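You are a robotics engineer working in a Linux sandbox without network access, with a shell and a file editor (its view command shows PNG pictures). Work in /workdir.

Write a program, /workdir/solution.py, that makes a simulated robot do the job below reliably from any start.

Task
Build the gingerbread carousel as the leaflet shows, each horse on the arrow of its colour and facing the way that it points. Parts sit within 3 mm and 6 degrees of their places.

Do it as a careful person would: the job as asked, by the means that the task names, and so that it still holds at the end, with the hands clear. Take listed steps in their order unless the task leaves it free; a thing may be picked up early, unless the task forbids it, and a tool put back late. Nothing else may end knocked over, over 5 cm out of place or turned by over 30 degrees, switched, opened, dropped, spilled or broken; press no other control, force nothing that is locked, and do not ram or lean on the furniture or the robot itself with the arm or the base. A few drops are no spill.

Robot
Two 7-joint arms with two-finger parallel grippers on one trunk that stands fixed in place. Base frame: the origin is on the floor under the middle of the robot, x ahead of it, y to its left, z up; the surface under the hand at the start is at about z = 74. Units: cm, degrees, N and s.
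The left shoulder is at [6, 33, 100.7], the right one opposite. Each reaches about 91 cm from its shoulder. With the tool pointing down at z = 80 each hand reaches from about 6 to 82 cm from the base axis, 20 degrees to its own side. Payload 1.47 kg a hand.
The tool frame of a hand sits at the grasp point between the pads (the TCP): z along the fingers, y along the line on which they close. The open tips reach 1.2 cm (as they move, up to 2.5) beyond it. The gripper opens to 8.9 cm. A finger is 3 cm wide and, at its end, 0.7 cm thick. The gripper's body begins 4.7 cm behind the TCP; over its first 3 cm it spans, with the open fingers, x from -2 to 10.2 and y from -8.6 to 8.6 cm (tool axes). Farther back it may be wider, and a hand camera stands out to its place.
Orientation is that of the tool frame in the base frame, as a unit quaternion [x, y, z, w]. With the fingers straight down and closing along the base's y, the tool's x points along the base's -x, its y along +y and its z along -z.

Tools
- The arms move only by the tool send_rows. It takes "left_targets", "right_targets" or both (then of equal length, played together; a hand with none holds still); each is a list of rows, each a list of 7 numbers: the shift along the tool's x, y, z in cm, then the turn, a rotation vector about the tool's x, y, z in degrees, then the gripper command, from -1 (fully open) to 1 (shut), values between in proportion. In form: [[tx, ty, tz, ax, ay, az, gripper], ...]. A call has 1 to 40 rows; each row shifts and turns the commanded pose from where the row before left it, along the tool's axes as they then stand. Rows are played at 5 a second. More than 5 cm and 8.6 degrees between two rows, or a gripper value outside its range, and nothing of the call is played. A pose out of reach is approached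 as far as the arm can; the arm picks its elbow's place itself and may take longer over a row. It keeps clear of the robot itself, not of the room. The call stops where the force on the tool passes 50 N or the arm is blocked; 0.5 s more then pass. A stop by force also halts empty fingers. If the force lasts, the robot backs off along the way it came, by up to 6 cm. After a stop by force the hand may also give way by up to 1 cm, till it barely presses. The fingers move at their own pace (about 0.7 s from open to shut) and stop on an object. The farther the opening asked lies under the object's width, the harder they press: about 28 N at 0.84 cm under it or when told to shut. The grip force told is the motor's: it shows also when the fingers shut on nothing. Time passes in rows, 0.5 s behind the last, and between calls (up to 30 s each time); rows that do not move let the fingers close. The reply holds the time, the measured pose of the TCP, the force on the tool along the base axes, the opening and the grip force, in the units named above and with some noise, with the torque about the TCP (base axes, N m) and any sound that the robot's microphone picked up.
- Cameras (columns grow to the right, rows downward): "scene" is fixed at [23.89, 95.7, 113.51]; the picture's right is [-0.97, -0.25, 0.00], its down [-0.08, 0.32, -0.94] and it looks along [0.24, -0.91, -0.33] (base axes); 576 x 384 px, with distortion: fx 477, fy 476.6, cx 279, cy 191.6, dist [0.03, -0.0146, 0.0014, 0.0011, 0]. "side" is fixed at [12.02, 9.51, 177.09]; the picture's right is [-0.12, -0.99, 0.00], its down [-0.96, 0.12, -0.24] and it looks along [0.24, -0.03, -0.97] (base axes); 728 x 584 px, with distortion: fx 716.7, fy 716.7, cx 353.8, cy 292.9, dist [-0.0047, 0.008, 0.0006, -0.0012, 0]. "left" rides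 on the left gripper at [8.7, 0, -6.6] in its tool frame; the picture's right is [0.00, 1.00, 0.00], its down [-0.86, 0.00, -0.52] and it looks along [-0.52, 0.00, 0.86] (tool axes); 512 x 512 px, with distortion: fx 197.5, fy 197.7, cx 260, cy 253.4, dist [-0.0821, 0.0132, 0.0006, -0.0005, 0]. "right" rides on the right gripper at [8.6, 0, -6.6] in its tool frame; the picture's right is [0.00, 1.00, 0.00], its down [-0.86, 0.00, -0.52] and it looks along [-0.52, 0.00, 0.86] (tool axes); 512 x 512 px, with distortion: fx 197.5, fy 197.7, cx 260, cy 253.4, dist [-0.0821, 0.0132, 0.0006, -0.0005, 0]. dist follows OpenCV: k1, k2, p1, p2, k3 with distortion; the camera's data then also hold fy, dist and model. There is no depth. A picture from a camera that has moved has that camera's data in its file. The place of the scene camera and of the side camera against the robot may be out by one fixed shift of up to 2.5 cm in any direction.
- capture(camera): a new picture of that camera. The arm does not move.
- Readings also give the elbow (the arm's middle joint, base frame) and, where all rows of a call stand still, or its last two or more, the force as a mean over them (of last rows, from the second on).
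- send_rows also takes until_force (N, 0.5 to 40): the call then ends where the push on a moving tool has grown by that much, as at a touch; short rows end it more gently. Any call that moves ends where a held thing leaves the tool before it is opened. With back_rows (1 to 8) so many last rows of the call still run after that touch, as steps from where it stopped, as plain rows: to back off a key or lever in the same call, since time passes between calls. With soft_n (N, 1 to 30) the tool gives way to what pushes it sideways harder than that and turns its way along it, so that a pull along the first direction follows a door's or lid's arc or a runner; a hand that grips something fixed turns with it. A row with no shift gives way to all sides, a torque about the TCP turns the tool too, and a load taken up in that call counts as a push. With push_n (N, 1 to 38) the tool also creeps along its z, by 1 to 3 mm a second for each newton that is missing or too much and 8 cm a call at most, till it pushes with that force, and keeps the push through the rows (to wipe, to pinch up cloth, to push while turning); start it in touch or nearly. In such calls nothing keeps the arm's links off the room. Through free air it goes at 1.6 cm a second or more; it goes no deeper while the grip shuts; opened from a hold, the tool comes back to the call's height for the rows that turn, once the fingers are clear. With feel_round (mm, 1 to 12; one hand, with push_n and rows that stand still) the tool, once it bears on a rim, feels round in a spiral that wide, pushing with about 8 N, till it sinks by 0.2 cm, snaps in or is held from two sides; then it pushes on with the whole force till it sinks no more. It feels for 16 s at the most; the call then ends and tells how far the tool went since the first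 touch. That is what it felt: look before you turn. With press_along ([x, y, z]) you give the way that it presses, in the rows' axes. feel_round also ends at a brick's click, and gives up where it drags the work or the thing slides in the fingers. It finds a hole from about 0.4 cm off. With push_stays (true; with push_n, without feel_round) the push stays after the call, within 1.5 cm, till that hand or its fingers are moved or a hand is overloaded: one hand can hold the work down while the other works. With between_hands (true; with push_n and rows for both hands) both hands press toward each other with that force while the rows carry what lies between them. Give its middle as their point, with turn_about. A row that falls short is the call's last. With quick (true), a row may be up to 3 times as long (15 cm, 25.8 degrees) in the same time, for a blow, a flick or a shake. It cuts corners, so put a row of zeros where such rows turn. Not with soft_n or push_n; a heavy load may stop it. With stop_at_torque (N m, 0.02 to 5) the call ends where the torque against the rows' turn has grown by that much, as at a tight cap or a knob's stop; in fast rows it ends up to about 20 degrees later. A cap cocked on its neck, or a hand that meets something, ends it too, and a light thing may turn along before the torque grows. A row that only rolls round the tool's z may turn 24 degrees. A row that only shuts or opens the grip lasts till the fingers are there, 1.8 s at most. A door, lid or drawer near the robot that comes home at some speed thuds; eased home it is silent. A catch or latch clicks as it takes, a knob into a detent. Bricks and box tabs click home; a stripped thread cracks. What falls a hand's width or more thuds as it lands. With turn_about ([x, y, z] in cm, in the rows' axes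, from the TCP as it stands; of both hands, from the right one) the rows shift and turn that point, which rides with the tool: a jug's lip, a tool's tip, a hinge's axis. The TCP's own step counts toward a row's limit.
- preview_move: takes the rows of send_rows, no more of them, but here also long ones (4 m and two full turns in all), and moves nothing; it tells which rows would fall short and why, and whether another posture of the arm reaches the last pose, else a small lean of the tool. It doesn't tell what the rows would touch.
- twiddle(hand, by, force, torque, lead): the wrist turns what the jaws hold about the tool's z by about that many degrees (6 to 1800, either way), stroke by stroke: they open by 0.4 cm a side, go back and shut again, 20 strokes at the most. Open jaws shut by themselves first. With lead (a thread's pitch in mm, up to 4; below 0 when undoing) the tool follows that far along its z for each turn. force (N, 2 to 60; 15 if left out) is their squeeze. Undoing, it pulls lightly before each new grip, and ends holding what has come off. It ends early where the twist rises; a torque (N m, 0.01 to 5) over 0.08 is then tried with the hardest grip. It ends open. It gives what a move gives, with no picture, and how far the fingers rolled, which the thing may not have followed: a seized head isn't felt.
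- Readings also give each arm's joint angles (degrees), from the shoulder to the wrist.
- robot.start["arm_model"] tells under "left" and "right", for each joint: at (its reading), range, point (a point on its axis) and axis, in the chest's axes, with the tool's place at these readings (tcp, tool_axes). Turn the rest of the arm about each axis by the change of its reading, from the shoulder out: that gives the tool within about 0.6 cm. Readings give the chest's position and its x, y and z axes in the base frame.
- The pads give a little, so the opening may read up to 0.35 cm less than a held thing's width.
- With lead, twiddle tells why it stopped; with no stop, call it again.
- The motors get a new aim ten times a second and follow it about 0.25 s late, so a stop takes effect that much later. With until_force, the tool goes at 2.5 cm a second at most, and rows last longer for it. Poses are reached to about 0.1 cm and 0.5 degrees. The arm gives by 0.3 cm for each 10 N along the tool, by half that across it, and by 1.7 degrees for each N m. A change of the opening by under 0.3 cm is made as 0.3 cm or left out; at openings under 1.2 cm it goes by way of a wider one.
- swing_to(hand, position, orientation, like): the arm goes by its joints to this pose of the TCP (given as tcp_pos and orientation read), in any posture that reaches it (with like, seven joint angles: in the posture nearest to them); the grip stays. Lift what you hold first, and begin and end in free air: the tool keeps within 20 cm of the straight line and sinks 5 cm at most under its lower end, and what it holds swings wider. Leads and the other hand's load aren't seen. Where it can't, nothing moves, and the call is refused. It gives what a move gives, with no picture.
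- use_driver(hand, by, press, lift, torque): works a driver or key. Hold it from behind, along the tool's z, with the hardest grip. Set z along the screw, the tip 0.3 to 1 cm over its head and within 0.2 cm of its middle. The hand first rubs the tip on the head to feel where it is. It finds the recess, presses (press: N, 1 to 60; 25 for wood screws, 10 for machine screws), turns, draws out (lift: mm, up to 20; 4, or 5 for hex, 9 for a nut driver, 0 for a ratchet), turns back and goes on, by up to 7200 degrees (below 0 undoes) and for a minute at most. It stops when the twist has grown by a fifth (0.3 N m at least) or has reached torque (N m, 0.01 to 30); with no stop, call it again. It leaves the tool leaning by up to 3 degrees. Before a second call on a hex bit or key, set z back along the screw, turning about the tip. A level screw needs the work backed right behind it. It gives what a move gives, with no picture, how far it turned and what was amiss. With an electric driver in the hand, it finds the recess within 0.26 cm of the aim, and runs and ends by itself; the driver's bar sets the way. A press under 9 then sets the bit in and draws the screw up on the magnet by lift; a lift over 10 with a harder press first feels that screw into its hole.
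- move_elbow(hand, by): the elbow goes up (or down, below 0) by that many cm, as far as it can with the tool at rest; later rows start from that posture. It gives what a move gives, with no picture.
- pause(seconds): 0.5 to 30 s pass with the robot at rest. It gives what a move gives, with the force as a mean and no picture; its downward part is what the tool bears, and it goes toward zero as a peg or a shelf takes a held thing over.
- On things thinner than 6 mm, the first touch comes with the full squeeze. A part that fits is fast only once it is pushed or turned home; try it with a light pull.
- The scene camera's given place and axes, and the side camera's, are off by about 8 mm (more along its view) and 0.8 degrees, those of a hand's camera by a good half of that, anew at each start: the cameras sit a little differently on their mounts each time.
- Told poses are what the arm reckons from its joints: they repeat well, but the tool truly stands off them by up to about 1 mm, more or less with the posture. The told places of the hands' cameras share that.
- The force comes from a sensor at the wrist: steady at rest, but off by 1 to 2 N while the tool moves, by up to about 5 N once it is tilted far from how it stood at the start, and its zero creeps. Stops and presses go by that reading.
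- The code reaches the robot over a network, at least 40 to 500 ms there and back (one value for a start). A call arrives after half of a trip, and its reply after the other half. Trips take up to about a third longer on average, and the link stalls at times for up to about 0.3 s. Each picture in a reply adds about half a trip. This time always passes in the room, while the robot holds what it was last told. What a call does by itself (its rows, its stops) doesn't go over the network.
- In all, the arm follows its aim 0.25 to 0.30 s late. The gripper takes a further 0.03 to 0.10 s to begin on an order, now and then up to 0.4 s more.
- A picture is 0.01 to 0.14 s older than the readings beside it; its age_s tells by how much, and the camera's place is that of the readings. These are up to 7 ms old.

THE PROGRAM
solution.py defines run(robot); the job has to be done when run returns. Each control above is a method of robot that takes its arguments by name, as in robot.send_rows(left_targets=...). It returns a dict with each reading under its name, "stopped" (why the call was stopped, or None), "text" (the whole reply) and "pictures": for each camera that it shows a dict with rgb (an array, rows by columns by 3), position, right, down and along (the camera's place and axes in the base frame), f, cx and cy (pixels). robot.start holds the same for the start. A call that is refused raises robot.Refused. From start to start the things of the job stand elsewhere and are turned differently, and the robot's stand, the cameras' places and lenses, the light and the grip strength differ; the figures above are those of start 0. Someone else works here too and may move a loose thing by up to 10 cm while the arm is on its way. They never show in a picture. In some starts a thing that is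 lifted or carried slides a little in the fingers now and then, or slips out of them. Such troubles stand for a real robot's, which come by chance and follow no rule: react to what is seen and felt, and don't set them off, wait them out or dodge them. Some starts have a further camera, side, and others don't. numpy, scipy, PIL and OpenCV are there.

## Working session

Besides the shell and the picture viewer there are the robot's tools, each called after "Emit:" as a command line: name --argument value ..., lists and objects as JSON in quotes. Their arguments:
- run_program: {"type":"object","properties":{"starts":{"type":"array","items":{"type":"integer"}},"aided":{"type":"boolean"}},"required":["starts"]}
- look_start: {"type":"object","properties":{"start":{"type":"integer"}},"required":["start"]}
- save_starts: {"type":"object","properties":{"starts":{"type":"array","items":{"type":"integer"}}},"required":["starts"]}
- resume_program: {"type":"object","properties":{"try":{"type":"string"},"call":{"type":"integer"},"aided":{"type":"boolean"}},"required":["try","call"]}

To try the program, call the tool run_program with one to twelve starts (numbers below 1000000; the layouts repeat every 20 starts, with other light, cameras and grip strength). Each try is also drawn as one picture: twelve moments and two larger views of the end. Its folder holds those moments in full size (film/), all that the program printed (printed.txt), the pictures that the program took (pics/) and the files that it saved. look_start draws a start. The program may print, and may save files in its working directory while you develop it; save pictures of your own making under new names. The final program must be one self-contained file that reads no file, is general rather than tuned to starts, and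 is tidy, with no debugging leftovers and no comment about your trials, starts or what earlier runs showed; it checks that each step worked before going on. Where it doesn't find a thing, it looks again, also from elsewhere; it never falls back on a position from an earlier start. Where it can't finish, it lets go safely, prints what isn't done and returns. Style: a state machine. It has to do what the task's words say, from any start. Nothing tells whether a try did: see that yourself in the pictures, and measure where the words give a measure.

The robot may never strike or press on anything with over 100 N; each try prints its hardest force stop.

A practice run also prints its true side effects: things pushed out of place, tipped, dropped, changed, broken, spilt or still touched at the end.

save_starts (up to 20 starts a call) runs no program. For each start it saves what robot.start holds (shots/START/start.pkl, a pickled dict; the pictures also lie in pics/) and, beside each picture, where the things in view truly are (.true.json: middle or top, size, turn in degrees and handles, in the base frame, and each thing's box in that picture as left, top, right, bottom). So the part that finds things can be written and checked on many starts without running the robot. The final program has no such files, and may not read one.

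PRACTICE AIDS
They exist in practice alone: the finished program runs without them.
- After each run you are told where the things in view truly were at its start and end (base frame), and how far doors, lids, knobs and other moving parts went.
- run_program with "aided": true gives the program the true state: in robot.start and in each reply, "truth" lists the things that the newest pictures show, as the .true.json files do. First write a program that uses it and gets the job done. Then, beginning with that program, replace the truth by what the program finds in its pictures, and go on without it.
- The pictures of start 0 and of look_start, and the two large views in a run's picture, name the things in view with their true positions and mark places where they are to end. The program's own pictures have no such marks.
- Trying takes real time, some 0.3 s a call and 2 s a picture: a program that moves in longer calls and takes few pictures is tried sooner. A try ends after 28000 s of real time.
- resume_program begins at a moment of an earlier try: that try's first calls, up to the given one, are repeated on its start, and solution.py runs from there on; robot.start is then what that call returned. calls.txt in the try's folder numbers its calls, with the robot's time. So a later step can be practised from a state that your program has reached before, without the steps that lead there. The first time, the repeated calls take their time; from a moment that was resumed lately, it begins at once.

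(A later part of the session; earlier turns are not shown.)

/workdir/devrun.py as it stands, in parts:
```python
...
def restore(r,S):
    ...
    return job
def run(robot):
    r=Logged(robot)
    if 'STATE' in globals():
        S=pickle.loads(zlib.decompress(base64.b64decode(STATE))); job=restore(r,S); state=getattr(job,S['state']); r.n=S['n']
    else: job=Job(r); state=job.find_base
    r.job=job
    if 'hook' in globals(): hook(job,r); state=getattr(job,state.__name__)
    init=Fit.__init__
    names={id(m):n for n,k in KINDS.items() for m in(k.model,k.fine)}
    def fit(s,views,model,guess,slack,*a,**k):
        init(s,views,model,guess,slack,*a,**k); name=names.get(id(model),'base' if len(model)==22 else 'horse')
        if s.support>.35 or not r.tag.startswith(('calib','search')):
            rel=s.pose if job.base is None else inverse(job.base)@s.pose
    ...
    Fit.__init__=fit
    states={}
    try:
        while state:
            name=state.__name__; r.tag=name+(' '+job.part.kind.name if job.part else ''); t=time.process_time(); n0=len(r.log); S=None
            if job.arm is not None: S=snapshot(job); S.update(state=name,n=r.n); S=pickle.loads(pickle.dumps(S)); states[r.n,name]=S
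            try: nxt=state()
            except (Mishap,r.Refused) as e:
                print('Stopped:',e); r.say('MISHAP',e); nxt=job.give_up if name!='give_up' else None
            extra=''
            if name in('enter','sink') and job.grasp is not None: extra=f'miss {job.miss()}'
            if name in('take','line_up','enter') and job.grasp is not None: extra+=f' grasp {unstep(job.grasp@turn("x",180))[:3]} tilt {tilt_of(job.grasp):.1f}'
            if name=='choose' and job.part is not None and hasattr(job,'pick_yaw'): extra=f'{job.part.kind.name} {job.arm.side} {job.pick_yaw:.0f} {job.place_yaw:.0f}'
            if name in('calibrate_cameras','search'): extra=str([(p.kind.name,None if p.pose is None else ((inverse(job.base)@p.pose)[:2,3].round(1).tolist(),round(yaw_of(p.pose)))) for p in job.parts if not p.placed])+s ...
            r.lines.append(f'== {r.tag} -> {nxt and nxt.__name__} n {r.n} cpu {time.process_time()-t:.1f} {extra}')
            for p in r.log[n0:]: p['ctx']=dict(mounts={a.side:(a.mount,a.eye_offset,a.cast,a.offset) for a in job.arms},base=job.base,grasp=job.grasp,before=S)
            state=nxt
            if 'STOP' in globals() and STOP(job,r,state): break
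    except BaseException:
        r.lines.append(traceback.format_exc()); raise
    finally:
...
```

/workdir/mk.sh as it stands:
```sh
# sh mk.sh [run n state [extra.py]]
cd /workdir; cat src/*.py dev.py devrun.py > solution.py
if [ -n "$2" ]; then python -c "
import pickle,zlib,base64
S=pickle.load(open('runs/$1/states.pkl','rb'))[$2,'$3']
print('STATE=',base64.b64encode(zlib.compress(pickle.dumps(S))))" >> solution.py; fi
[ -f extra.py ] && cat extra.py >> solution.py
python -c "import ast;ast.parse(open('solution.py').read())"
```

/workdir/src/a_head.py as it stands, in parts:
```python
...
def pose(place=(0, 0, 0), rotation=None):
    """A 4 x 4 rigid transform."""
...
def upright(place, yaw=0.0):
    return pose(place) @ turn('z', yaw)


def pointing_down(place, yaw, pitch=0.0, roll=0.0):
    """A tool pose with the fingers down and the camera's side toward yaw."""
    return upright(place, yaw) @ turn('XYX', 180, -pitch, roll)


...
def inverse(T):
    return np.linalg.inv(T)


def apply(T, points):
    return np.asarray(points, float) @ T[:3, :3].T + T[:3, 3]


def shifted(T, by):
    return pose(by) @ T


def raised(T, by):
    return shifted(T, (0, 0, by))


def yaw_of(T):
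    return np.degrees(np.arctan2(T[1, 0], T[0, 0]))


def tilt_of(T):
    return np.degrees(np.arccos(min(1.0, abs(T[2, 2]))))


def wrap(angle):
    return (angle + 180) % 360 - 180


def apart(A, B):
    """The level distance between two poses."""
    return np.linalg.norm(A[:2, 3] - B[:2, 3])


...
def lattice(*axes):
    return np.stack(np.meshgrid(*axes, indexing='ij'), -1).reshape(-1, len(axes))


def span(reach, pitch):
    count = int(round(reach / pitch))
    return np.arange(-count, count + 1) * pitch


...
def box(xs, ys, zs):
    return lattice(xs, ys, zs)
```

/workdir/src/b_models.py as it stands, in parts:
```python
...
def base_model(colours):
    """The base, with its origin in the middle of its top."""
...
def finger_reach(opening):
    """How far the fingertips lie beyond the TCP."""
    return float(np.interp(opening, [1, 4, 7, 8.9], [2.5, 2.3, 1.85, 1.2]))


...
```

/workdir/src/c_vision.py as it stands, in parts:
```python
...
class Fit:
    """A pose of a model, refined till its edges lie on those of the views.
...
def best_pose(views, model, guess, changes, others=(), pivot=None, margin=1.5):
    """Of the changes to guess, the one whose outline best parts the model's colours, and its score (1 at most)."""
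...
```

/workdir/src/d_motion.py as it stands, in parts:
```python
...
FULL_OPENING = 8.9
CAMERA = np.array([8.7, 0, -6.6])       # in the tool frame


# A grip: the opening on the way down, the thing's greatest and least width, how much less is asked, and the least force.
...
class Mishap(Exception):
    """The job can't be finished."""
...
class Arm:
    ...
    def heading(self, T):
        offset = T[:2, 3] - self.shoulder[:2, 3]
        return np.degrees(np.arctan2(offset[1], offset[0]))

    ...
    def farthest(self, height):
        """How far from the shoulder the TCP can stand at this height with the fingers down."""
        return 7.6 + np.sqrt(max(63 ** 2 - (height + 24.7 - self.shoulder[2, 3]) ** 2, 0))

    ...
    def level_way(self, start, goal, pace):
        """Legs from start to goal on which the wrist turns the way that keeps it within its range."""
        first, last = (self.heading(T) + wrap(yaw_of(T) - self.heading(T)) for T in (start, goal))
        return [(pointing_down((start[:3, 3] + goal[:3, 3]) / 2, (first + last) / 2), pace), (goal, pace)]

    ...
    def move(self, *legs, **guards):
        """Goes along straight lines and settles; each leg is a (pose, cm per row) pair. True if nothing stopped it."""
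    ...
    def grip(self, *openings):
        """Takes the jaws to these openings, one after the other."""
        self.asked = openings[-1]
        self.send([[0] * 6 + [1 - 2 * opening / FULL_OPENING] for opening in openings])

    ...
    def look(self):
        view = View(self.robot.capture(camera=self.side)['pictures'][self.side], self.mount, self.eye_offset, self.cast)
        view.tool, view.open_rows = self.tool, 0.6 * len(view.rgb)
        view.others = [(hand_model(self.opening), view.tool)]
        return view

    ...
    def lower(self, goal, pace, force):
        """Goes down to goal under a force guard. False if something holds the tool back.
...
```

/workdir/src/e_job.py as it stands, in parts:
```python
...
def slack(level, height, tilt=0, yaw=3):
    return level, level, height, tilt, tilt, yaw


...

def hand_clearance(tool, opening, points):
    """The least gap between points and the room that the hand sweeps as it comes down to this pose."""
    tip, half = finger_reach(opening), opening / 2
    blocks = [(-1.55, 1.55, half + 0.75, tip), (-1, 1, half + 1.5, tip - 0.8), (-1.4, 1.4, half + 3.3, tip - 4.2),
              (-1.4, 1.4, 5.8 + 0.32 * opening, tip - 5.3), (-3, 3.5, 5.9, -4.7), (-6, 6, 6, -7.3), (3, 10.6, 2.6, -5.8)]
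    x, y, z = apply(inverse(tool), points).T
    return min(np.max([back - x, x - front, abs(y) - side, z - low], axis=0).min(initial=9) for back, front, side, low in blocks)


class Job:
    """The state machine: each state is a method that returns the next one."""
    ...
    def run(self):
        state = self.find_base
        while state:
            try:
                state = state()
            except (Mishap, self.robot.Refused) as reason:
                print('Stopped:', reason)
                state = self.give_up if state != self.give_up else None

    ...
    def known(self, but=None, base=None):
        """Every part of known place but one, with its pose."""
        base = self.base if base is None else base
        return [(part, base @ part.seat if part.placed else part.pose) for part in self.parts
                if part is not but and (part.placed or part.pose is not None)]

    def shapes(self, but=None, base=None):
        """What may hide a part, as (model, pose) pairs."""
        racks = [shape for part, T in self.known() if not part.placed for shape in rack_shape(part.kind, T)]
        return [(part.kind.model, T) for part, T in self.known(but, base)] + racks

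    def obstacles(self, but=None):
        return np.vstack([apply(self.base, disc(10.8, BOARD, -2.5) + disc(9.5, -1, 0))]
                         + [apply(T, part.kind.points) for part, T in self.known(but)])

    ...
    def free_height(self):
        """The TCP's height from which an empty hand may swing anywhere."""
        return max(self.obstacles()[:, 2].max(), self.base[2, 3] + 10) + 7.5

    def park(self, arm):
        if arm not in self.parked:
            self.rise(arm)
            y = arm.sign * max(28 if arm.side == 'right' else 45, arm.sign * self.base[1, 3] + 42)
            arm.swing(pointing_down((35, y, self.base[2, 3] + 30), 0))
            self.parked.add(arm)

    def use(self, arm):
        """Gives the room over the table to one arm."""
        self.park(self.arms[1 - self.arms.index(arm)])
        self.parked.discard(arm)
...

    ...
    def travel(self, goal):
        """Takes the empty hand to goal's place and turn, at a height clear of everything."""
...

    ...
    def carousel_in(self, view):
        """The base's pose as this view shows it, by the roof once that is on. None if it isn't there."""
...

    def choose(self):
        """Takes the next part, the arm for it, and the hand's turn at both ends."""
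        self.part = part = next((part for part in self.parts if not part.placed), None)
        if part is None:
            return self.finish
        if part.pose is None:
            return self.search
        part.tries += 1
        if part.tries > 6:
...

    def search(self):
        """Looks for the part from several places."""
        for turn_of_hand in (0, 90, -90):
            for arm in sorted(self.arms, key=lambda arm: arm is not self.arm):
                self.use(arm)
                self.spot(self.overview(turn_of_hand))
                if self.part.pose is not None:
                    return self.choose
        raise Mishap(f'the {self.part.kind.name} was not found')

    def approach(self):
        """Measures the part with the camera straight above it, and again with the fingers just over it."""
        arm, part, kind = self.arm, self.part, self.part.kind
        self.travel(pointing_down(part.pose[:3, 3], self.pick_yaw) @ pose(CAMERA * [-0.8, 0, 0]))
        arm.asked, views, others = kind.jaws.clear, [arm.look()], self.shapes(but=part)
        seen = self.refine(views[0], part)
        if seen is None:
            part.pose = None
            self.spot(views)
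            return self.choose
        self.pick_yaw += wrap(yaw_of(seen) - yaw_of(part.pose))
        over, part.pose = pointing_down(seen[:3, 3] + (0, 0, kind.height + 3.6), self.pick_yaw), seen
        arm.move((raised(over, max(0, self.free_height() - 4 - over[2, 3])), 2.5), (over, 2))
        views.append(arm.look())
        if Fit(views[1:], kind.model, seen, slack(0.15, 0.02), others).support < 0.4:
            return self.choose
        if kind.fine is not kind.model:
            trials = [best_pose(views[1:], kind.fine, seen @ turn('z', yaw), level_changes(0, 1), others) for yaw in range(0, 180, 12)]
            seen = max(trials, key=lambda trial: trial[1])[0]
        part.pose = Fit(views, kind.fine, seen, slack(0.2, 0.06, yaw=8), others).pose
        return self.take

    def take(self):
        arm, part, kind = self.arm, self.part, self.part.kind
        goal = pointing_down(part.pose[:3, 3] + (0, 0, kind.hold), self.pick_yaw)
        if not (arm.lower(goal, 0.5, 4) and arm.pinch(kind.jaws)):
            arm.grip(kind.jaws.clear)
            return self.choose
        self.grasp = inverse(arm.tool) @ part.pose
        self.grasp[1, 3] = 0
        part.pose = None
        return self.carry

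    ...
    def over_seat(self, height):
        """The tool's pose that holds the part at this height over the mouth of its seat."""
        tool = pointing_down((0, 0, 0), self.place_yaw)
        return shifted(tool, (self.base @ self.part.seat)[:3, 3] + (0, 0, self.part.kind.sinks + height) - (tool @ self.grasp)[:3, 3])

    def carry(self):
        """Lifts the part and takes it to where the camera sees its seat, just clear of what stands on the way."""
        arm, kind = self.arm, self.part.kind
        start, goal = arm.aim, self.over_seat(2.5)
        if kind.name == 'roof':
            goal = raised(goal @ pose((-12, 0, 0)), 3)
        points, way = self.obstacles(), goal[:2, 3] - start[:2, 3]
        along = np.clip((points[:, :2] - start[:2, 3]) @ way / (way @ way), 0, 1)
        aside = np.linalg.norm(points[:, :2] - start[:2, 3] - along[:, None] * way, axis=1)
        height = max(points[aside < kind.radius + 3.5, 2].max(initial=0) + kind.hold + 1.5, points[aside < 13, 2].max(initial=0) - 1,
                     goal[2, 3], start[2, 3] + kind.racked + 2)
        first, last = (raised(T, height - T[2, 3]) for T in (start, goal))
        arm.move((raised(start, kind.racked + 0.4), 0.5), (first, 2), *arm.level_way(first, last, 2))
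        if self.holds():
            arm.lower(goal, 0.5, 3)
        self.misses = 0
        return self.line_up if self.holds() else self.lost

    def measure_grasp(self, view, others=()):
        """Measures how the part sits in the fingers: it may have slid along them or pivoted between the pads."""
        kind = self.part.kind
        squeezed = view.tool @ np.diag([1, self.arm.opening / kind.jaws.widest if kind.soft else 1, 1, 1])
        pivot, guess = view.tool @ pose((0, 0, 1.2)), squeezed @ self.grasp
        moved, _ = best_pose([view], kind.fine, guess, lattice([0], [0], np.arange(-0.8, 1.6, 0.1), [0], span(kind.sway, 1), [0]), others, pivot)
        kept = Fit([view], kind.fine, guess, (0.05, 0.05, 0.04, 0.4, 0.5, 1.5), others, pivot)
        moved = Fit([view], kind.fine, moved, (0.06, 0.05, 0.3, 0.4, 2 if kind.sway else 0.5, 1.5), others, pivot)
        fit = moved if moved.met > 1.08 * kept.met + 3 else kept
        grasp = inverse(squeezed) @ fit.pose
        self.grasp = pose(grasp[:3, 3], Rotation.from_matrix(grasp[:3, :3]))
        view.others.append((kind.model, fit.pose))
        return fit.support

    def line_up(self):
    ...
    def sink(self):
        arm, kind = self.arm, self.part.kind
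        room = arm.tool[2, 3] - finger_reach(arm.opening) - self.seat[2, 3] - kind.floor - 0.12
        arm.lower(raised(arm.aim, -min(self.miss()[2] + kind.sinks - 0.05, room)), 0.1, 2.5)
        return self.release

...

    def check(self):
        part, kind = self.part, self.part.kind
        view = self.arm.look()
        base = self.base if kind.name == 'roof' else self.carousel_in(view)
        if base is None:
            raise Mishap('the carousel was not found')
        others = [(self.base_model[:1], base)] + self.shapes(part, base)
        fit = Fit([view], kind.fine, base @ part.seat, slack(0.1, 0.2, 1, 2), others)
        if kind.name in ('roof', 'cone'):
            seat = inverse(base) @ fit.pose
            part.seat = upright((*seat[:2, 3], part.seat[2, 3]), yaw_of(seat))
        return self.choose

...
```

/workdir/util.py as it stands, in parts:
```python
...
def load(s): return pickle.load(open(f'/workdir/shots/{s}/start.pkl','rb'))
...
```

```bash
cd /workdir; rm -rf src_v7; cp -r src src_v7; python - <<'E'
def sub(f,*pairs):
    s=open(f).read()
    for a,b in pairs:
        assert s.count(a)==1,(a,s.count(a))
        s=s.replace(a,b)
    open(f,'w').write(s)
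sub('src/a_head.py',('''def tilt_of(T):''','''def pitch_of(tool):
    """How far a tool leans toward its camera's side."""
    return -np.degrees(np.arcsin(tool[2, 0]))


def tilt_of(T):'''))
sub('src/d_motion.py',('''        return [(pointing_down((start[:3, 3] + goal[:3, 3]) / 2, (first + last) / 2), pace), (goal, pace)]''',
'''        middle = pointing_down((start[:3, 3] + goal[:3, 3]) / 2, (first + last) / 2, (pitch_of(start) + pitch_of(goal)) / 2)
        return [(middle, pace), (goal, pace)]'''))
s=open('src/e_job.py').read()
a=s.index('    def choose(self):'); b=s.index('    def search(self):')
s=s[:a]+'''    def plans(self, lean):
        """The ways to take the present part to its seat with this lean, as (cost, arm, turn at the part, turn at the seat)."""
        part, kind = self.part, self.part.kind
        seat, points, plans = self.base @ part.seat, self.obstacles(but=part), []

        def cost(arm, T, yaw):
            tool = grip_pose(kind, T, yaw, lean)
            wrist = tool @ pose((0, 0, -WRIST))
            twist, reach = abs(wrap(yaw - arm.heading(wrist))), apart(wrist, arm.shoulder)
            return (20 * max(0, 1.0 - hand_clearance(tool, kind.jaws.clear, points)) + twist / 300 + max(0, twist - 150) / 4
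                    + max(0, reach - 58) / 3 + max(0, 26 - reach) / 3 + reach / 100 + 0.15 * (arm is not self.arm))

        for arm in self.arms:
            picks = yaw_of(part.pose) + np.arange(0, 360, 180 if kind.flat else 72 if kind.symmetry else 15)
            pick_costs = [cost(arm, part.pose, yaw) for yaw in picks]
            if kind.symmetry:
                plans += [(price + cost(arm, seat, yaw + turned), arm, yaw, yaw + turned) for price, yaw in zip(pick_costs, picks)
                          for turned in yaw_of(seat) - yaw_of(part.pose) + np.arange(0, 360, kind.symmetry)]
            else:
                plans += [(min(pick_costs) + cost(arm, seat, yaw), arm, picks[np.argmin(pick_costs)], yaw) for yaw in picks]
        return plans

    def choose(self):
        """Takes the next part, the arm for it, and the hand's turn at both ends. The hand leans only for want of room."""
        self.part = part = next((part for part in self.parts if not part.placed), None)
        if part is None:
            return self.finish
        if part.pose is None:
            return self.search
        part.tries += 1
        if part.tries > 8:
            raise Mishap(f'the {part.kind.name} could not be taken to its seat')
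        best = None
        for lean in (0, 10, 20, 30):
            cost, *plan = min(self.plans(lean), key=lambda plan: plan[0])
            if best is None or cost < best[0] - 2:
                best = cost, *plan, lean
            if best[0] < 12:
                break
        cost, arm, self.pick_yaw, self.place_yaw, self.lean = best
        if cost > 30:
            raise Mishap(f'there is no room to grip the {part.kind.name}')
        self.use(arm)
        return self.approach

'''+s[b:]
a=s.index('    def check(self):'); b=s.index('def run(robot):')
s=s[:a]+'''    def is_seated(self, view):
        """Whether the view shows the present part in its seat."""
        part, kind = self.part, self.part.kind
        base = self.base if kind.name == 'roof' else self.carousel_in(view)
        if base is None:
            return False
        fit = Fit([view], kind.fine, base @ part.seat, slack(0.1, 0.2, 1, 2), [(self.base_model[:1], base)] + self.shapes(part, base))
        seat = inverse(base) @ fit.pose
        if (fit.support < 0.5 or apart(seat, part.seat) > 0.27 or not -0.35 < seat[2, 3] - part.seat[2, 3] < 0.25
                or np.linalg.norm(fit.change[3:6]) > 4.5):
            return False
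        if kind.name in ('roof', 'cone'):
            part.seat = upright((*seat[:2, 3], part.seat[2, 3]), yaw_of(seat))
        return True

    def check(self):
        return self.choose if self.is_seated(self.arm.look()) else self.check_again

    def check_again(self):
        """Looks at the seat from other sides. A part that isn't seated is to be taken again."""
        arm, part, kind = self.arm, self.part, self.part.kind
        seat, views = self.base @ part.seat, []
        for yaw in (-70, 70):
            self.travel(pointing_down(seat[:3, 3], arm.heading(seat) + yaw))
            views.append(arm.look())
            if self.is_seated(views[-1]):
                return self.choose
        others = [(self.base_model[:1], self.base)] + self.shapes(but=part)
        T, _ = best_pose(views, kind.model, seat, lattice(span(0.6, 0.15), span(0.6, 0.15), np.arange(0, 2.2, 0.15), [0], [0], [0]), others)
        fit = Fit(views, kind.model, T, slack(0.3, 0.3, 4, 4), others)
        part.placed, part.pose = False, fit.pose if fit.support > 0.5 else None
        return self.choose

    def lost(self):
        """The part has left the fingers. It may have dropped into its seat."""
        print(f'The {self.part.kind.name} has left the fingers.')
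        self.arm.grip(self.part.kind.jaws.clear)
        self.part.placed, self.grasp = True, None
        return self.check_again

    def finish(self):
        for arm in self.arms:
            self.park(arm)

    def give_up(self):
        """Sets a held part down where it was taken, and takes the hands away."""
        print('Not done:', ', '.join(part.kind.name for part in self.parts if not part.placed) or 'the carousel')
        arm = self.arm
        if self.grasp is not None:
            first, last = (raised(T, self.free_height() + self.part.kind.hold - 4 - T[2, 3]) for T in (arm.aim, self.taken_at))
            arm.move((raised(arm.aim, 2), 0.5), (first, 2), *arm.level_way(first, last, 2))
            arm.lower(self.taken_at, 0.4, 3)
            arm.grip(self.part.kind.jaws.clear)
        return self.finish if self.base is not None else None


'''+s[b:]
open('src/e_job.py','w').write(s)
sub('src/d_motion.py',('''CAMERA = np.array([8.7, 0, -6.6])       # in the tool frame
''','''CAMERA = np.array([8.7, 0, -6.6])       # in the tool frame
WRIST = 24.7                            # how far the wrist lies behind the TCP
'''),("(height + 24.7 - self","(height + WRIST - self"))
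sub('src/e_job.py',
('''def hand_clearance(tool, opening, points):''','''def grip_pose(kind, T, yaw, lean):
    """The tool's pose in a grip on a part that stands at T. A leaning hand holds it by the lower corner of the pads."""
    tool, tip = pointing_down((0, 0, 0), yaw, lean), finger_reach(kind.jaws.widest)
    pad, corner = apply(tool, [(lean / 30, 0, tip - 0.5), (1.5 * np.sign(lean), 0, tip)])
    return shifted(tool, T[:3, 3] - (*pad[:2], corner[2] + tip - kind.hold))


def hand_clearance(tool, opening, points):'''),
('''    x, y, z = apply(inverse(tool), points).T
''','''    points = points[np.linalg.norm(points[:, :2] - tool[:2, 3], axis=1) < 18]
    x, y, z = apply(inverse(tool), np.vstack([points - (0, 0, up) for up in range(0, 14 if tilt_of(tool) > 1 else 1, 2)])).T
'''),
('''        over, part.pose = pointing_down(seen[:3, 3] + (0, 0, kind.height + 3.6), self.pick_yaw), seen
''','''        over, part.pose = raised(grip_pose(kind, seen, self.pick_yaw, self.lean), kind.height + 3.6 - kind.hold), seen
'''),
('''        goal = pointing_down(part.pose[:3, 3] + (0, 0, kind.hold), self.pick_yaw)
        if not (arm.lower(goal, 0.5, 4) and''','''        self.taken_at = grip_pose(kind, part.pose, self.pick_yaw, self.lean)
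        if not (arm.lower(self.taken_at, 0.5, 4) and'''),
('''        tool = pointing_down((0, 0, 0), self.place_yaw)
''','''        tool = pointing_down((0, 0, 0), self.place_yaw, self.lean)
'''),
('''points[aside < 13, 2].max(initial=0) - 1,
                     goal[2, 3], start[2, 3] + kind.racked + 2)''','''goal[2, 3], start[2, 3] + kind.racked + 2,
                     points[aside < 13, 2].max(initial=0) - 1 + self.lean / 8)'''),
('''        pivot, guess = view.tool @ pose((0, 0, 1.2)), squeezed @ self.grasp
''','''        pivot, guess = pointing_down(apply(view.tool, (0, 0, 1.2)), yaw_of(view.tool)), squeezed @ self.grasp
'''),
('''        fit = moved if moved.met > 1.08 * kept.met + 3 else kept
''','''        fit = moved if moved.met > 1.08 * kept.met + 3 else kept
        if fit.support < 0.45:
            moved, _ = best_pose([view], kind.fine, guess, lattice(span(1.5, 0.1), [0], span(1.5, 0.1), [0], span(kind.sway, 3), [0]), others, pivot)
            moved = Fit([view], kind.fine, moved, (0.3, 0.05, 0.3, 0.4, 2, 1.5), others, pivot)
            fit = moved if moved.support > 0.5 else fit
'''),
('''        room = arm.tool[2, 3] - finger_reach(arm.opening) - self.seat[2, 3] - kind.floor - 0.12
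''','''        tips = apply(arm.tool, box((-1.5, 1.5), [0], [finger_reach(arm.opening)]))
        room = tips[:, 2].min() - self.seat[2, 3] - kind.floor - 0.1
'''),
('''                state = self.give_up if state != self.give_up else None''','''                state = self.give_up if state not in (self.give_up, self.finish) else None'''))
s=open('devrun.py').read()
s=s.replace("nxt=job.give_up if name!='give_up' else None","nxt=job.give_up if name not in('give_up','finish') else None").replace("{job.place_yaw:.0f}'","{job.place_yaw:.0f} lean {job.lean}'")
open('devrun.py','w').write(s)
E
cat > t.py <<'E'
from lib import *
exec(open('devrun.py').read())
class R: 
    start=pickle.load(open('shots/0/start.pkl','rb')); Refused=Exception
for run_ in ('023_start22','024_start23'):
  S=pickle.load(open(f'runs/{run_}/states.pkl','rb'))
  out=[]
  for k,s in S.items():
    if k[1]!='choose': continue
    r=R(); r.start=dict(R.start); job=restore(r,s); job.part=next((p for p in job.parts if not p.placed),None)
    if job.part is None or job.part.pose is None: continue
    t=time.time(); c=min(job.plans(0),key=lambda p:p[0]); out.append(f'{job.part.kind.name[:7]} {c[0]:.1f}')
    if job.part.kind.name=='gumdrop' and run_[2]=='3' and sum(p.placed for p in job.parts) in (12,16):
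        for d in (16,15,14,13,12.3):
            job.part.pose=job.base@pose((-d*.9,d*.436,-3)); 
            print(d,[(l,round(c[0],1),c[1].side[0],round(c[2]),round(c[3])) for l in(0,10,20,30) for c in [min(job.plans(l),key=lambda p:p[0])]],round(time.time()-t,1))
  print(out)
E
python t.py
```

```text
16 [(0, np.float64(63.7), 'l', 45, 345), (10, np.float64(54.1), 'l', 180, 15), (20, np.float64(49.1), 'l', 180, 60), (30, np.float64(46.9), 'r', 180, 255)] 0.6
15 [(0, np.float64(71.4), 'r', 150, 45), (10, np.float64(48.4), 'r', 165, 255), (20, np.float64(37.9), 'l', 180, 60), (30, np.float64(33.1), 'r', 180, 255)] 1.2
14 [(0, np.float64(86.7), 'l', 60, 345), (10, np.float64(58.4), 'r', 150, 255), (20, np.float64(34.9), 'r', 165, 195), (30, np.float64(33.1), 'r', 165, 255)] 1.8
13 [(0, np.float64(94.4), 'l', 330, 345), (10, np.float64(73.9), 'r', 150, 255), (20, np.float64(49.9), 'r', 150, 195), (30, np.float64(36.8), 'r', 150, 255)] 2.5
12.3 [(0, np.float64(95.2), 'l', 330, 345), (10, np.float64(77.6), 'l', 180, 15), (20, np.float64(55.6), 'r', 150, 195), (30, np.float64(48.9), 'r', 150, 255)] 3.1
16 [(0, np.float64(48.3), 'r', 150, 45), (10, np.float64(34.4), 'r', 165, 150), (20, np.float64(33.8), 'r', 180, 165), (30, np.float64(32.6), 'l', 105, 240)] 0.8
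15 [(0, np.float64(68.3), 'r', 150, 45), (10, np.float64(39.3), 'r', 150, 150), (20, np.float64(33.9), 'r', 165, 165), (30, np.float64(32.9), 'r', 165, 150)] 1.5
14 [(0, np.float64(86.6), 'l', 60, 330), (10, np.float64(56.0), 'r', 150, 150), (20, np.float64(33.9), 'r', 165, 165), (30, np.float64(32.9), 'r', 165, 150)] 2.3
13 [(0, np.float64(94.6), 'l', 330, 330), (10, np.float64(71.5), 'r', 150, 150), (20, np.float64(48.8), 'r', 150, 165), (30, np.float64(36.5), 'r', 150, 150)] 3.0
12.3 [(0, np.float64(103.7), 'r', 165, 45), (10, np.float64(75.9), 'r', 150, 150), (20, np.float64(54.6), 'r', 150, 165), (30, np.float64(48.6), 'r', 150, 150)] 3.8
['yellow  3.0', 'purple  4.5', 'pink ho 1.7', 'blue ho 1.4', 'green h 3.1', 'column 1.1', 'stick 1.0', 'stick 1.0', 'stick 1.0', 'stick 1.0', 'stick 1.8', 'stick 2.1', 'stick 1.3', 'stick 1.3', 'roof 21.1', 'gumdrop 39.1', 'gumdrop 35.6', 'gumdrop 35.6', 'gumdrop 35.5', 'gumdrop 35.6', 'cone 41.3']
['yellow  1.3', 'purple  2.0', 'pink ho 1.8', 'blue ho 1.4', 'green h 3.0', 'column 2.0', 'stick 0.9', 'stick 0.8', 'stick 1.0', 'stick 1.0', 'stick 1.3', 'stick 1.0', 'roof 21.1', 'roof 20.8', 'roof 20.7', 'gumdrop 39.1', 'gumdrop 35.5', 'gumdrop 36.5', 'gumdrop 35.4', 'gumdrop 37.0', 'cone 41.8', 'star 1.2']
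```

```bash
cd /workdir; cat > ed.py <<'E'
def sub(f,*pairs):
    s=open(f).read()
    for a,b in pairs:
        assert s.count(a)==1,(a,s.count(a))
        s=s.replace(a,b)
    open(f,'w').write(s)
def between(f,a,b,new):
    s=open(f).read(); i=s.index(a); j=s.index(b,i); open(f,'w').write(s[:i]+new+s[j:])
E
python - <<'E'
from ed import *
sub('src/e_job.py',('''            twist, reach = abs(wrap(yaw - arm.heading(wrist))), apart(wrist, arm.shoulder)
            return (20 * max(0, 1.0 - hand_clearance(tool, kind.jaws.clear, points))''','''            twist, reach = abs(wrap(yaw - arm.heading(wrist))), apart(wrist, arm.shoulder)
            beside = (points[:, 2] > T[2, 3] + kind.hold - 2.55) & (np.linalg.norm(points[:, :2] - T[:2, 3], axis=1) > kind.mate)
            return (20 * max(0, 1.0 - hand_clearance(tool, kind.jaws.clear, points[beside]))'''))
E
sed -i 's/round(c\[0\],1)/float(round(c[0],1))/' t.py; python t.py
```

```text
16 [(0, 29.1, 'l', 45, 345), (10, 22.2, 'l', 180, 15), (20, 17.4, 'l', 180, 270), (30, 16.1, 'r', 180, 195)] 0.5
15 [(0, 36.7, 'r', 150, 45), (10, 16.4, 'r', 165, 255), (20, 6.2, 'l', 180, 270), (30, 2.3, 'r', 180, 195)] 0.9
14 [(0, 52.0, 'l', 60, 345), (10, 26.4, 'r', 150, 255), (20, 3.3, 'r', 165, 195), (30, 2.3, 'r', 165, 195)] 1.3
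13 [(0, 59.7, 'l', 330, 345), (10, 42.0, 'r', 150, 255), (20, 18.2, 'r', 150, 195), (30, 5.9, 'r', 150, 195)] 1.7
12.3 [(0, 60.5, 'l', 330, 345), (10, 45.7, 'l', 180, 15), (20, 24.0, 'r', 150, 195), (30, 18.0, 'r', 150, 195)] 2.1
16 [(0, 13.7, 'r', 150, 45), (10, 2.4, 'r', 165, 150), (20, 2.1, 'r', 180, 150), (30, 1.8, 'l', 105, 255)] 0.5
15 [(0, 33.6, 'r', 150, 45), (10, 7.4, 'r', 150, 150), (20, 2.2, 'r', 165, 150), (30, 2.1, 'r', 165, 150)] 1.0
14 [(0, 52.0, 'l', 60, 330), (10, 24.0, 'r', 150, 150), (20, 2.2, 'r', 165, 150), (30, 2.1, 'r', 165, 150)] 1.4
13 [(0, 59.9, 'l', 330, 330), (10, 39.6, 'r', 150, 150), (20, 17.1, 'r', 150, 150), (30, 5.8, 'r', 150, 150)] 1.9
12.3 [(0, 69.1, 'r', 165, 45), (10, 43.9, 'r', 150, 150), (20, 22.9, 'r', 150, 150), (30, 17.8, 'r', 150, 150)] 2.3
['yellow  3.0', 'purple  4.5', 'pink ho 1.7', 'blue ho 1.4', 'green h 3.1', 'column 1.1', 'stick 1.0', 'stick 1.0', 'stick 1.0', 'stick 1.0', 'stick 1.8', 'stick 2.1', 'stick 1.3', 'stick 1.3', 'roof 1.3', 'gumdrop 4.4', 'gumdrop 0.9', 'gumdrop 1.0', 'gumdrop 0.9', 'gumdrop 0.9', 'cone 12.1']
['yellow  1.3', 'purple  2.0', 'pink ho 1.8', 'blue ho 1.4', 'green h 3.0', 'column 2.0', 'stick 0.9', 'stick 0.8', 'stick 1.0', 'stick 1.0', 'stick 1.3', 'stick 1.0', 'roof 1.3', 'roof 1.0', 'roof 0.9', 'gumdrop 4.4', 'gumdrop 0.8', 'gumdrop 1.8', 'gumdrop 0.7', 'gumdrop 2.3', 'cone 22.8', 'star 1.2']
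```

```bash
cd /workdir; python - <<'E'
from ed import *
sub('src/e_job.py',('''T[2, 3] + kind.hold - 2.55)''','''T[2, 3] + tips - 0.1)'''),
('''        seat, points, plans = self.base @ part.seat, self.obstacles(but=part), []
''','''        seat, points, plans = self.base @ part.seat, self.obstacles(but=part), []
        tips = kind.hold - finger_reach(kind.jaws.widest)
'''))
E
python t.py | tail -2
cat > extra.py <<'E'
def hook(job,r):
    # own test: push a gumdrop toward the carousel so that the grip needs a lean
    ch=Job.choose; ca=Job.carry
    job.script=[13.2,14.6]
    def carry(job):
        arm=job.arm
        if job.part.kind.name=='gumdrop' and job.lean==0 and job.script and job.script[0]:
            pass
        return ca(job)
E
rm extra.py; grep "^==" runs/023_start22/trace.txt | grep -n "roof\|gumdrop" | cut -c1-100 | head -22
```

```text
['yellow  3.0', 'purple  4.5', 'pink ho 1.7', 'blue ho 1.4', 'green h 3.1', 'column 1.1', 'stick 1.0', 'stick 1.0', 'stick 1.0', 'stick 1.0', 'stick 1.8', 'stick 2.1', 'stick 1.3', 'stick 1.3', 'roof 1.3', 'gumdrop 4.4', 'gumdrop 0.9', 'gumdrop 1.0', 'gumdrop 0.9', 'gumdrop 0.9', 'cone 0.8']
['yellow  1.3', 'purple  2.0', 'pink ho 1.8', 'blue ho 1.4', 'green h 3.0', 'column 2.0', 'stick 0.9', 'stick 0.8', 'stick 1.0', 'stick 1.0', 'stick 1.3', 'stick 1.0', 'roof 1.3', 'roof 1.0', 'roof 0.9', 'gumdrop 4.4', 'gumdrop 0.8', 'gumdrop 1.8', 'gumdrop 0.7', 'gumdrop 2.3', 'cone 22.8', 'star 1.2']
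2:== calibrate_cameras -> choose n 46 cpu 48.8 [('yellow horse', ([2.9, -22.8], -180)), ('purple hor
82:== search stick -> choose n 227 cpu 1.6 [('stick', ([-11.3, -30.7], 0)), ('stick', ([-11.4, -35.4
110:== choose stick -> approach n 288 cpu 0.1 roof left 0 0
111:== approach roof -> take n 292 cpu 1.5 
112:== take roof -> carry n 295 cpu 0.0  grasp [0.006 0.    3.348] tilt 0.1
113:== carry roof -> line_up n 297 cpu 0.0 
114:== line_up roof -> enter n 299 cpu 2.4  grasp [0.023 0.025 3.356] tilt 0.2
115:== enter roof -> sink n 303 cpu 2.0 miss [-0.006  0.002 -0.62 ] grasp [0.024 0.002 3.355] tilt 0
116:== sink roof -> release n 304 cpu 0.0 miss [ 0.024  0.012 -2.02 ]
117:== release roof -> check n 306 cpu 0.0 
118:== check roof -> choose n 307 cpu 0.8 
119:== choose roof -> approach n 307 cpu 0.1 gumdrop left 180 345
120:== approach gumdrop -> take n 312 cpu 0.8 
121:== take gumdrop -> carry n 315 cpu 0.0  grasp [-0.014  0.     2.883] tilt 0.2
122:== carry gumdrop -> line_up n 317 cpu 0.0 
123:== line_up gumdrop -> enter n 318 cpu 1.2  grasp [-0.031  0.007  2.88 ] tilt 0.2
124:== enter gumdrop -> sink n 322 cpu 0.6 miss [ 0.019 -0.023 -0.575] grasp [-0.053  0.     2.873] 
125:== sink gumdrop -> release n 323 cpu 0.0 miss [ 0.009 -0.033 -1.245]
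126:== release gumdrop -> check n 325 cpu 0.0 
127:== check gumdrop -> choose n 326 cpu 1.1 
128:== choose gumdrop -> approach n 326 cpu 0.1 gumdrop left 285 345
129:== approach gumdrop -> take n 331 cpu 1.0 
```

```bash
cd /workdir; cat > t.py <<'E'
from lib import *
exec(open('devrun.py').read())
class R: 
    start=pickle.load(open('shots/0/start.pkl','rb')); Refused=Exception
S=pickle.load(open(f'runs/024_start23/states.pkl','rb'))
for k,s in S.items():
    if k[1]!='choose': continue
    r=R(); r.start=dict(R.start); job=restore(r,s); job.part=next((p for p in job.parts if not p.placed),None)
    if job.part and job.part.kind.name=='cone':
        print(k,[(p.kind.name,(inverse(job.base)@T)[:3,3].round(2).tolist()) for p,T in job.known()][11:], (job.part.seat)[:3,3])
        pts=job.obstacles(but=job.part); kind=job.part.kind
        for T in (job.part.pose,job.base@job.part.seat):
            b=pts[(pts[:,2]>T[2,3]+.28)&(np.linalg.norm(pts[:,:2]-T[:2,3],axis=1)>kind.mate)]
            print([round(hand_clearance(grip_pose(kind,T,y,0),6.5,b),2) for y in range(0,180,30)])
E
python t.py
```

```text
(405, 'choose') [('roof', [0.08, 0.02, 8.0]), ('gumdrop', [7.8, 0.0, 8.85]), ('gumdrop', [2.41, 7.42, 8.85]), ('gumdrop', [-6.31, 4.58, 8.85]), ('gumdrop', [-6.31, -4.58, 8.85]), ('gumdrop', [2.41, -7.42, 8.85]), ('cone', [-15.41, 26.16, -3.0]), ('star', [-11.49, -16.85, -1.58])] [0.   0.   8.85]
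[np.float64(9.0), np.float64(9.0), np.float64(9.0), np.float64(9.0), np.float64(9.0), np.float64(9.0)]
[np.float64(-0.51), np.float64(-0.44), np.float64(-1.03), np.float64(-1.03), np.float64(-1.03), np.float64(-1.03)]
```

```bash
cd /workdir; sed -i 's/axis=1) > kind.mate)/axis=1) > kind.mate + 0.5)/' src/e_job.py; sh mk.sh; tail -3 solution.py
```

```text
        r.lines.append(traceback.format_exc()); raise
    finally:
        r.dump(); pickle.dump(states,open('states.pkl','wb')); print('real',round(time.time()-r.t0),'s')
```

Emit:
run_program --starts '[24]'

```text
start 24: the program ran to its end; ended at 833 s after 447 calls; force stops 0; side effects: none; picture: runs/029_start24/film.png
truly, at the start (base frame, cm): gingerbread base middle [53.7, 2.9, 76.9], turned -90.0 degrees; pink gingerbread horse middle [56.9, -30.3, 79.0], turned -180.0 degrees; blue gingerbread horse middle [56.8, -14.7, 79.0], turned 0.0 degrees; green gingerbread horse middle [56.9, -35.5, 79.0], turned 0.0 degrees; yellow gingerbread horse middle [56.8, -19.9, 79.0], turned -180.0 degrees; purple gingerbread horse middle [56.8, -25.1, 79.0], turned 0.0 degrees; wafer column middle [39.1, 19.3, 80.8], turned -90.0 degrees; candy stick middle [42.3, -18.8, 82.6], turned -90.0 degrees; gumdrop middle [37.0, 13.2, 76.5], turned -90.0 degrees; candy stick middle [42.3, -23.4, 82.6], turned -90.0 degrees; gumdrop middle [37.0, 8.0, 76.5], turned -90.0 degrees; candy stick middle [42.4, -28.0, 82.6], turned -90.0 degrees; gumdrop middle [37.0, 2.8, 76.5], turned -90.0 degrees; candy stick middle [42.4, -32.6, 82.6], turned -90.0 degrees; gumdrop middle [37.0, -2.4, 76.5], turned -90.0 degrees; candy stick middle [42.4, -37.2, 82.6], turned -90.0 degrees
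truly, at the end (base frame, cm): gingerbread base middle [53.7, 2.9, 76.9], turned -90.0 degrees; pink gingerbread horse middle [47.3, 2.8, 79.8], turned -90.0 degrees; blue gingerbread horse middle [51.7, -3.2, 79.8], turned -17.0 degrees; green gingerbread horse middle [58.9, -0.9, 79.8], turned 55.0 degrees; yellow gingerbread horse middle [58.8, 6.7, 79.8], turned 127.0 degrees; purple gingerbread horse middle [51.7, 9.0, 79.8], turned -162.0 degrees; wafer column middle [53.7, 2.9, 82.2], turned -88.0 degrees; candy stick middle [56.1, 10.3, 82.6], turned -60.0 degrees; gumdrop middle [56.1, -4.7, 88.3], turned -120.0 degrees; candy stick middle [47.4, 7.4, 82.6], turned -90.0 degrees; gumdrop middle [47.4, 7.3, 88.3], turned -13.0 degrees; candy stick middle [61.5, 2.9, 82.6], turned -105.0 degrees; gumdrop middle [61.5, 3.0, 88.3], turned 60.0 degrees; candy stick middle [47.4, -1.8, 82.6], turned -105.0 degrees; gumdrop middle [56.1, 10.2, 88.3], turned -47.0 degrees; candy stick middle [56.1, -4.6, 82.6], turned -60.0 degrees
real 1665 s
```

```bash
cd /workdir; cat > sm.sh <<'E'
# sh sm.sh RUN : unusual events of a run
python - "$1" <<'P'
import re,sys
L=open(f'/workdir/runs/{sys.argv[1]}/trace.txt').read().split('\n')
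usual={'find_base':'calibrate_cameras','calibrate_cameras':'choose','choose':'approach','approach':'take','take':'carry','carry':'line_up','line_up':'enter','enter':'sink','sink':'release','release':'check','check':'choose'}
g0=None;last=[]
for i,l in enumerate(L):
    if l.startswith('=='):
        a=l.split()[1]; b=l.split('-> ')[1].split()[0]
        m=re.search(r'grasp \[(.*?)\] tilt ([\d.]+)',l); odd=usual.get(a)!=b or (a=='choose' and 'lean 0' not in l)
        if m:
            g=[float(x) for x in m[1].split()]+[float(m[2])]
            if a!='take' and g0 and (max(abs(x-y) for x,y in zip(g[:3],g0))>.25 or abs(g[3]-g0[3])>2.5): odd=True
            g0=g
        if odd: print(re.sub(' +',' ',l)[:135])
        if a=='check' and re.search('roof|cone|star',l): print('   ',re.sub(' +',' ',L[i-1])[:140])
    elif 'MISHAP' in l or 'heard' in l or 'stopped' in l or 'Error' in l: print(re.sub(' +',' ',l)[:190])
P
E
sh sm.sh 029_start24
```

```text
#225 t440.1 [enter stick] send_rows right 15 {'until_force': 2.5} [61.4, 2.93, 88.32] e(0.07 -0.05 0.34) m(0.04 0.02 -0.23) F[-0.1, -0.3, -0.4] o0.95 g16.5 stopped in row 11 (right hand): th
     fit roof sup 0.90 n 1533 [ 0.031 0.09 -0.023 -0.052 0.028 -0.048 -0.015] rel [0.031 0.09 7.977] yaw -0.0 tilt 0.1
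     fit cone sup 0.86 n 151 [-0.04 0.112 -0.028 0.584 0.708 0.482 -0.001] rel [-0.055 0.135 8.844] yaw -11.0 tilt 0.8
     fit star sup 0.85 n 72 [-0.018 -0.036 0.082 0.466 -0. 0.417 -0.019] rel [ 0.044 0.033 12.931] yaw 90.5 tilt 0.6
== choose star -> finish n 445 cpu 0.0 
== finish -> None n 447 cpu 0.0 
```

View /workdir/runs/029_start24/film.png

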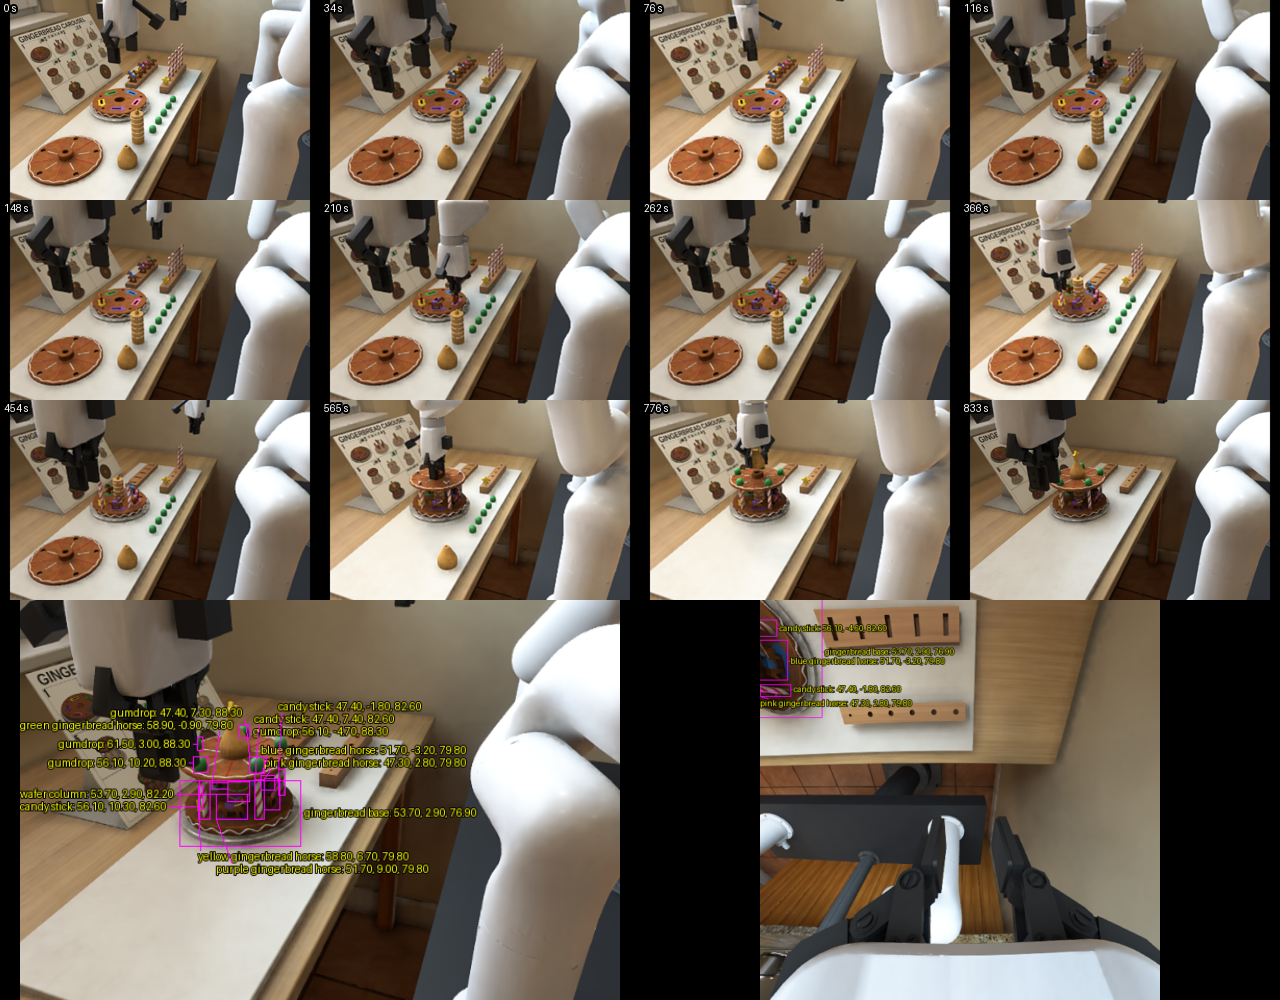

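Emit:
run_program --starts '[25,26]'

```text
start 25: the program ran to its end; ended at 983 s after 436 calls; force stops 0; side effects: none; picture: runs/030_start25/film.png
truly, at the start (base frame, cm): gingerbread base middle [48.5, 10.4, 76.9], turned -91.0 degrees; pink gingerbread horse middle [51.1, -22.8, 79.0], turned 179.0 degrees; blue gingerbread horse middle [51.3, -7.2, 79.0], turned -1.0 degrees; green gingerbread horse middle [51.1, -28.0, 79.0], turned -1.0 degrees; yellow gingerbread horse middle [51.2, -12.4, 79.0], turned 179.0 degrees; purple gingerbread horse middle [51.2, -17.6, 79.0], turned -1.0 degrees; wafer column middle [34.1, 27.0, 80.8], turned -91.0 degrees; candy stick middle [36.8, -11.1, 82.6], turned -91.0 degrees; gumdrop middle [31.9, 20.9, 76.5], turned -91.0 degrees; candy stick middle [36.7, -15.7, 82.6], turned -91.0 degrees; gumdrop middle [31.8, 15.7, 76.5], turned -91.0 degrees; candy stick middle [36.7, -20.3, 82.6], turned -91.0 degrees; gumdrop middle [31.8, 10.5, 76.5], turned -91.0 degrees; candy stick middle [36.6, -24.9, 82.6], turned -91.0 degrees; gumdrop middle [31.7, 5.3, 76.5], turned -91.0 degrees; candy stick middle [36.6, -29.5, 82.6], turned -91.0 degrees
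truly, at the end (base frame, cm): gingerbread base middle [48.5, 10.4, 76.9], turned -91.0 degrees; pink gingerbread horse middle [42.1, 10.5, 79.8], turned -91.0 degrees; blue gingerbread horse middle [46.4, 4.3, 79.8], turned -18.0 degrees; green gingerbread horse middle [53.6, 6.5, 79.8], turned 54.0 degrees; yellow gingerbread horse middle [53.7, 14.1, 79.8], turned 126.0 degrees; purple gingerbread horse middle [46.6, 16.5, 79.8], turned -163.0 degrees; wafer column middle [48.4, 10.4, 82.2], turned -106.0 degrees; candy stick middle [50.9, 17.8, 82.6], turned -46.0 degrees; gumdrop middle [50.8, 2.9, 88.3], turned -138.0 degrees; candy stick middle [42.2, 15.0, 82.6], turned -61.0 degrees; gumdrop middle [42.2, 15.0, 88.3], turned -14.0 degrees; candy stick middle [56.3, 10.3, 82.6], turned -61.0 degrees; gumdrop middle [56.3, 10.3, 88.3], turned 60.0 degrees; candy stick middle [42.1, 5.9, 82.6], turned -90.0 degrees; gumdrop middle [51.0, 17.8, 88.3], turned -33.0 degrees; candy stick middle [50.8, 3.0, 82.6], turned -62.0 degrees
real 1769 s

start 26: the program ran to its end; ended at 688 s after 294 calls; force stops 0; side effects: none; picture: runs/030_start26/film.png
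truly, at the start (base frame, cm): gingerbread base middle [48.5, 7.9, 76.9], turned -90.0 degrees; pink gingerbread horse middle [51.5, -25.3, 79.0], turned -180.0 degrees; blue gingerbread horse middle [51.5, -9.7, 79.0], turned 0.0 degrees; green gingerbread horse middle [51.5, -30.5, 79.0], turned 0.0 degrees; yellow gingerbread horse middle [51.5, -14.9, 79.0], turned -180.0 degrees; purple gingerbread horse middle [51.5, -20.1, 79.0], turned 0.0 degrees; wafer column middle [34.0, 24.4, 80.8], turned -90.0 degrees; candy stick middle [37.0, -13.7, 82.6], turned -90.0 degrees; gumdrop middle [31.8, 18.3, 76.5], turned -90.0 degrees; candy stick middle [37.0, -18.3, 82.6], turned -90.0 degrees; gumdrop middle [31.8, 13.1, 76.5], turned -90.0 degrees; candy stick middle [37.0, -22.9, 82.6], turned -90.0 degrees; gumdrop middle [31.8, 7.9, 76.5], turned -90.0 degrees; candy stick middle [37.0, -27.5, 82.6], turned -90.0 degrees; gumdrop middle [31.8, 2.7, 76.5], turned -90.0 degrees; candy stick middle [37.0, -32.1, 82.6], turned -90.0 degrees
truly, at the end (base frame, cm): gingerbread base middle [48.5, 7.9, 76.9], turned -90.0 degrees; pink gingerbread horse middle [42.1, 7.9, 79.8], turned -90.0 degrees; blue gingerbread horse middle [46.5, 1.8, 79.8], turned -18.0 degrees; green gingerbread horse middle [53.7, 4.2, 79.8], turned 54.0 degrees; yellow gingerbread horse middle [53.7, 11.7, 79.8], turned 126.0 degrees; purple gingerbread horse middle [46.5, 14.0, 79.8], turned -161.0 degrees; wafer column middle [48.5, 8.0, 82.2], turned -106.0 degrees; candy stick middle [50.9, 15.4, 82.6], turned -44.0 degrees; gumdrop middle [31.8, 18.3, 76.5], turned -90.0 degrees; candy stick middle [42.2, 12.5, 82.6], turned -90.0 degrees; gumdrop middle [31.8, 13.1, 76.5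], turned -90.0 degrees; candy stick middle [56.3, 7.9, 82.6], turned -90.0 degrees; gumdrop middle [31.8, 7.9, 76.5], turned -90.0 degrees; candy stick middle [43.1, -26.1, 75.9], turned 153.0 degrees; gumdrop middle [31.8, 2.7, 76.5], turned -90.0 degrees; candy stick middle [37.0, -32.1, 82.6], turned -90.0 degrees
Stopped: the stick would not go into its seat
Not done: stick, stick, roof, gumdrop, gumdrop, gumdrop, gumdrop, gumdrop, cone, star
real 1354 s
```

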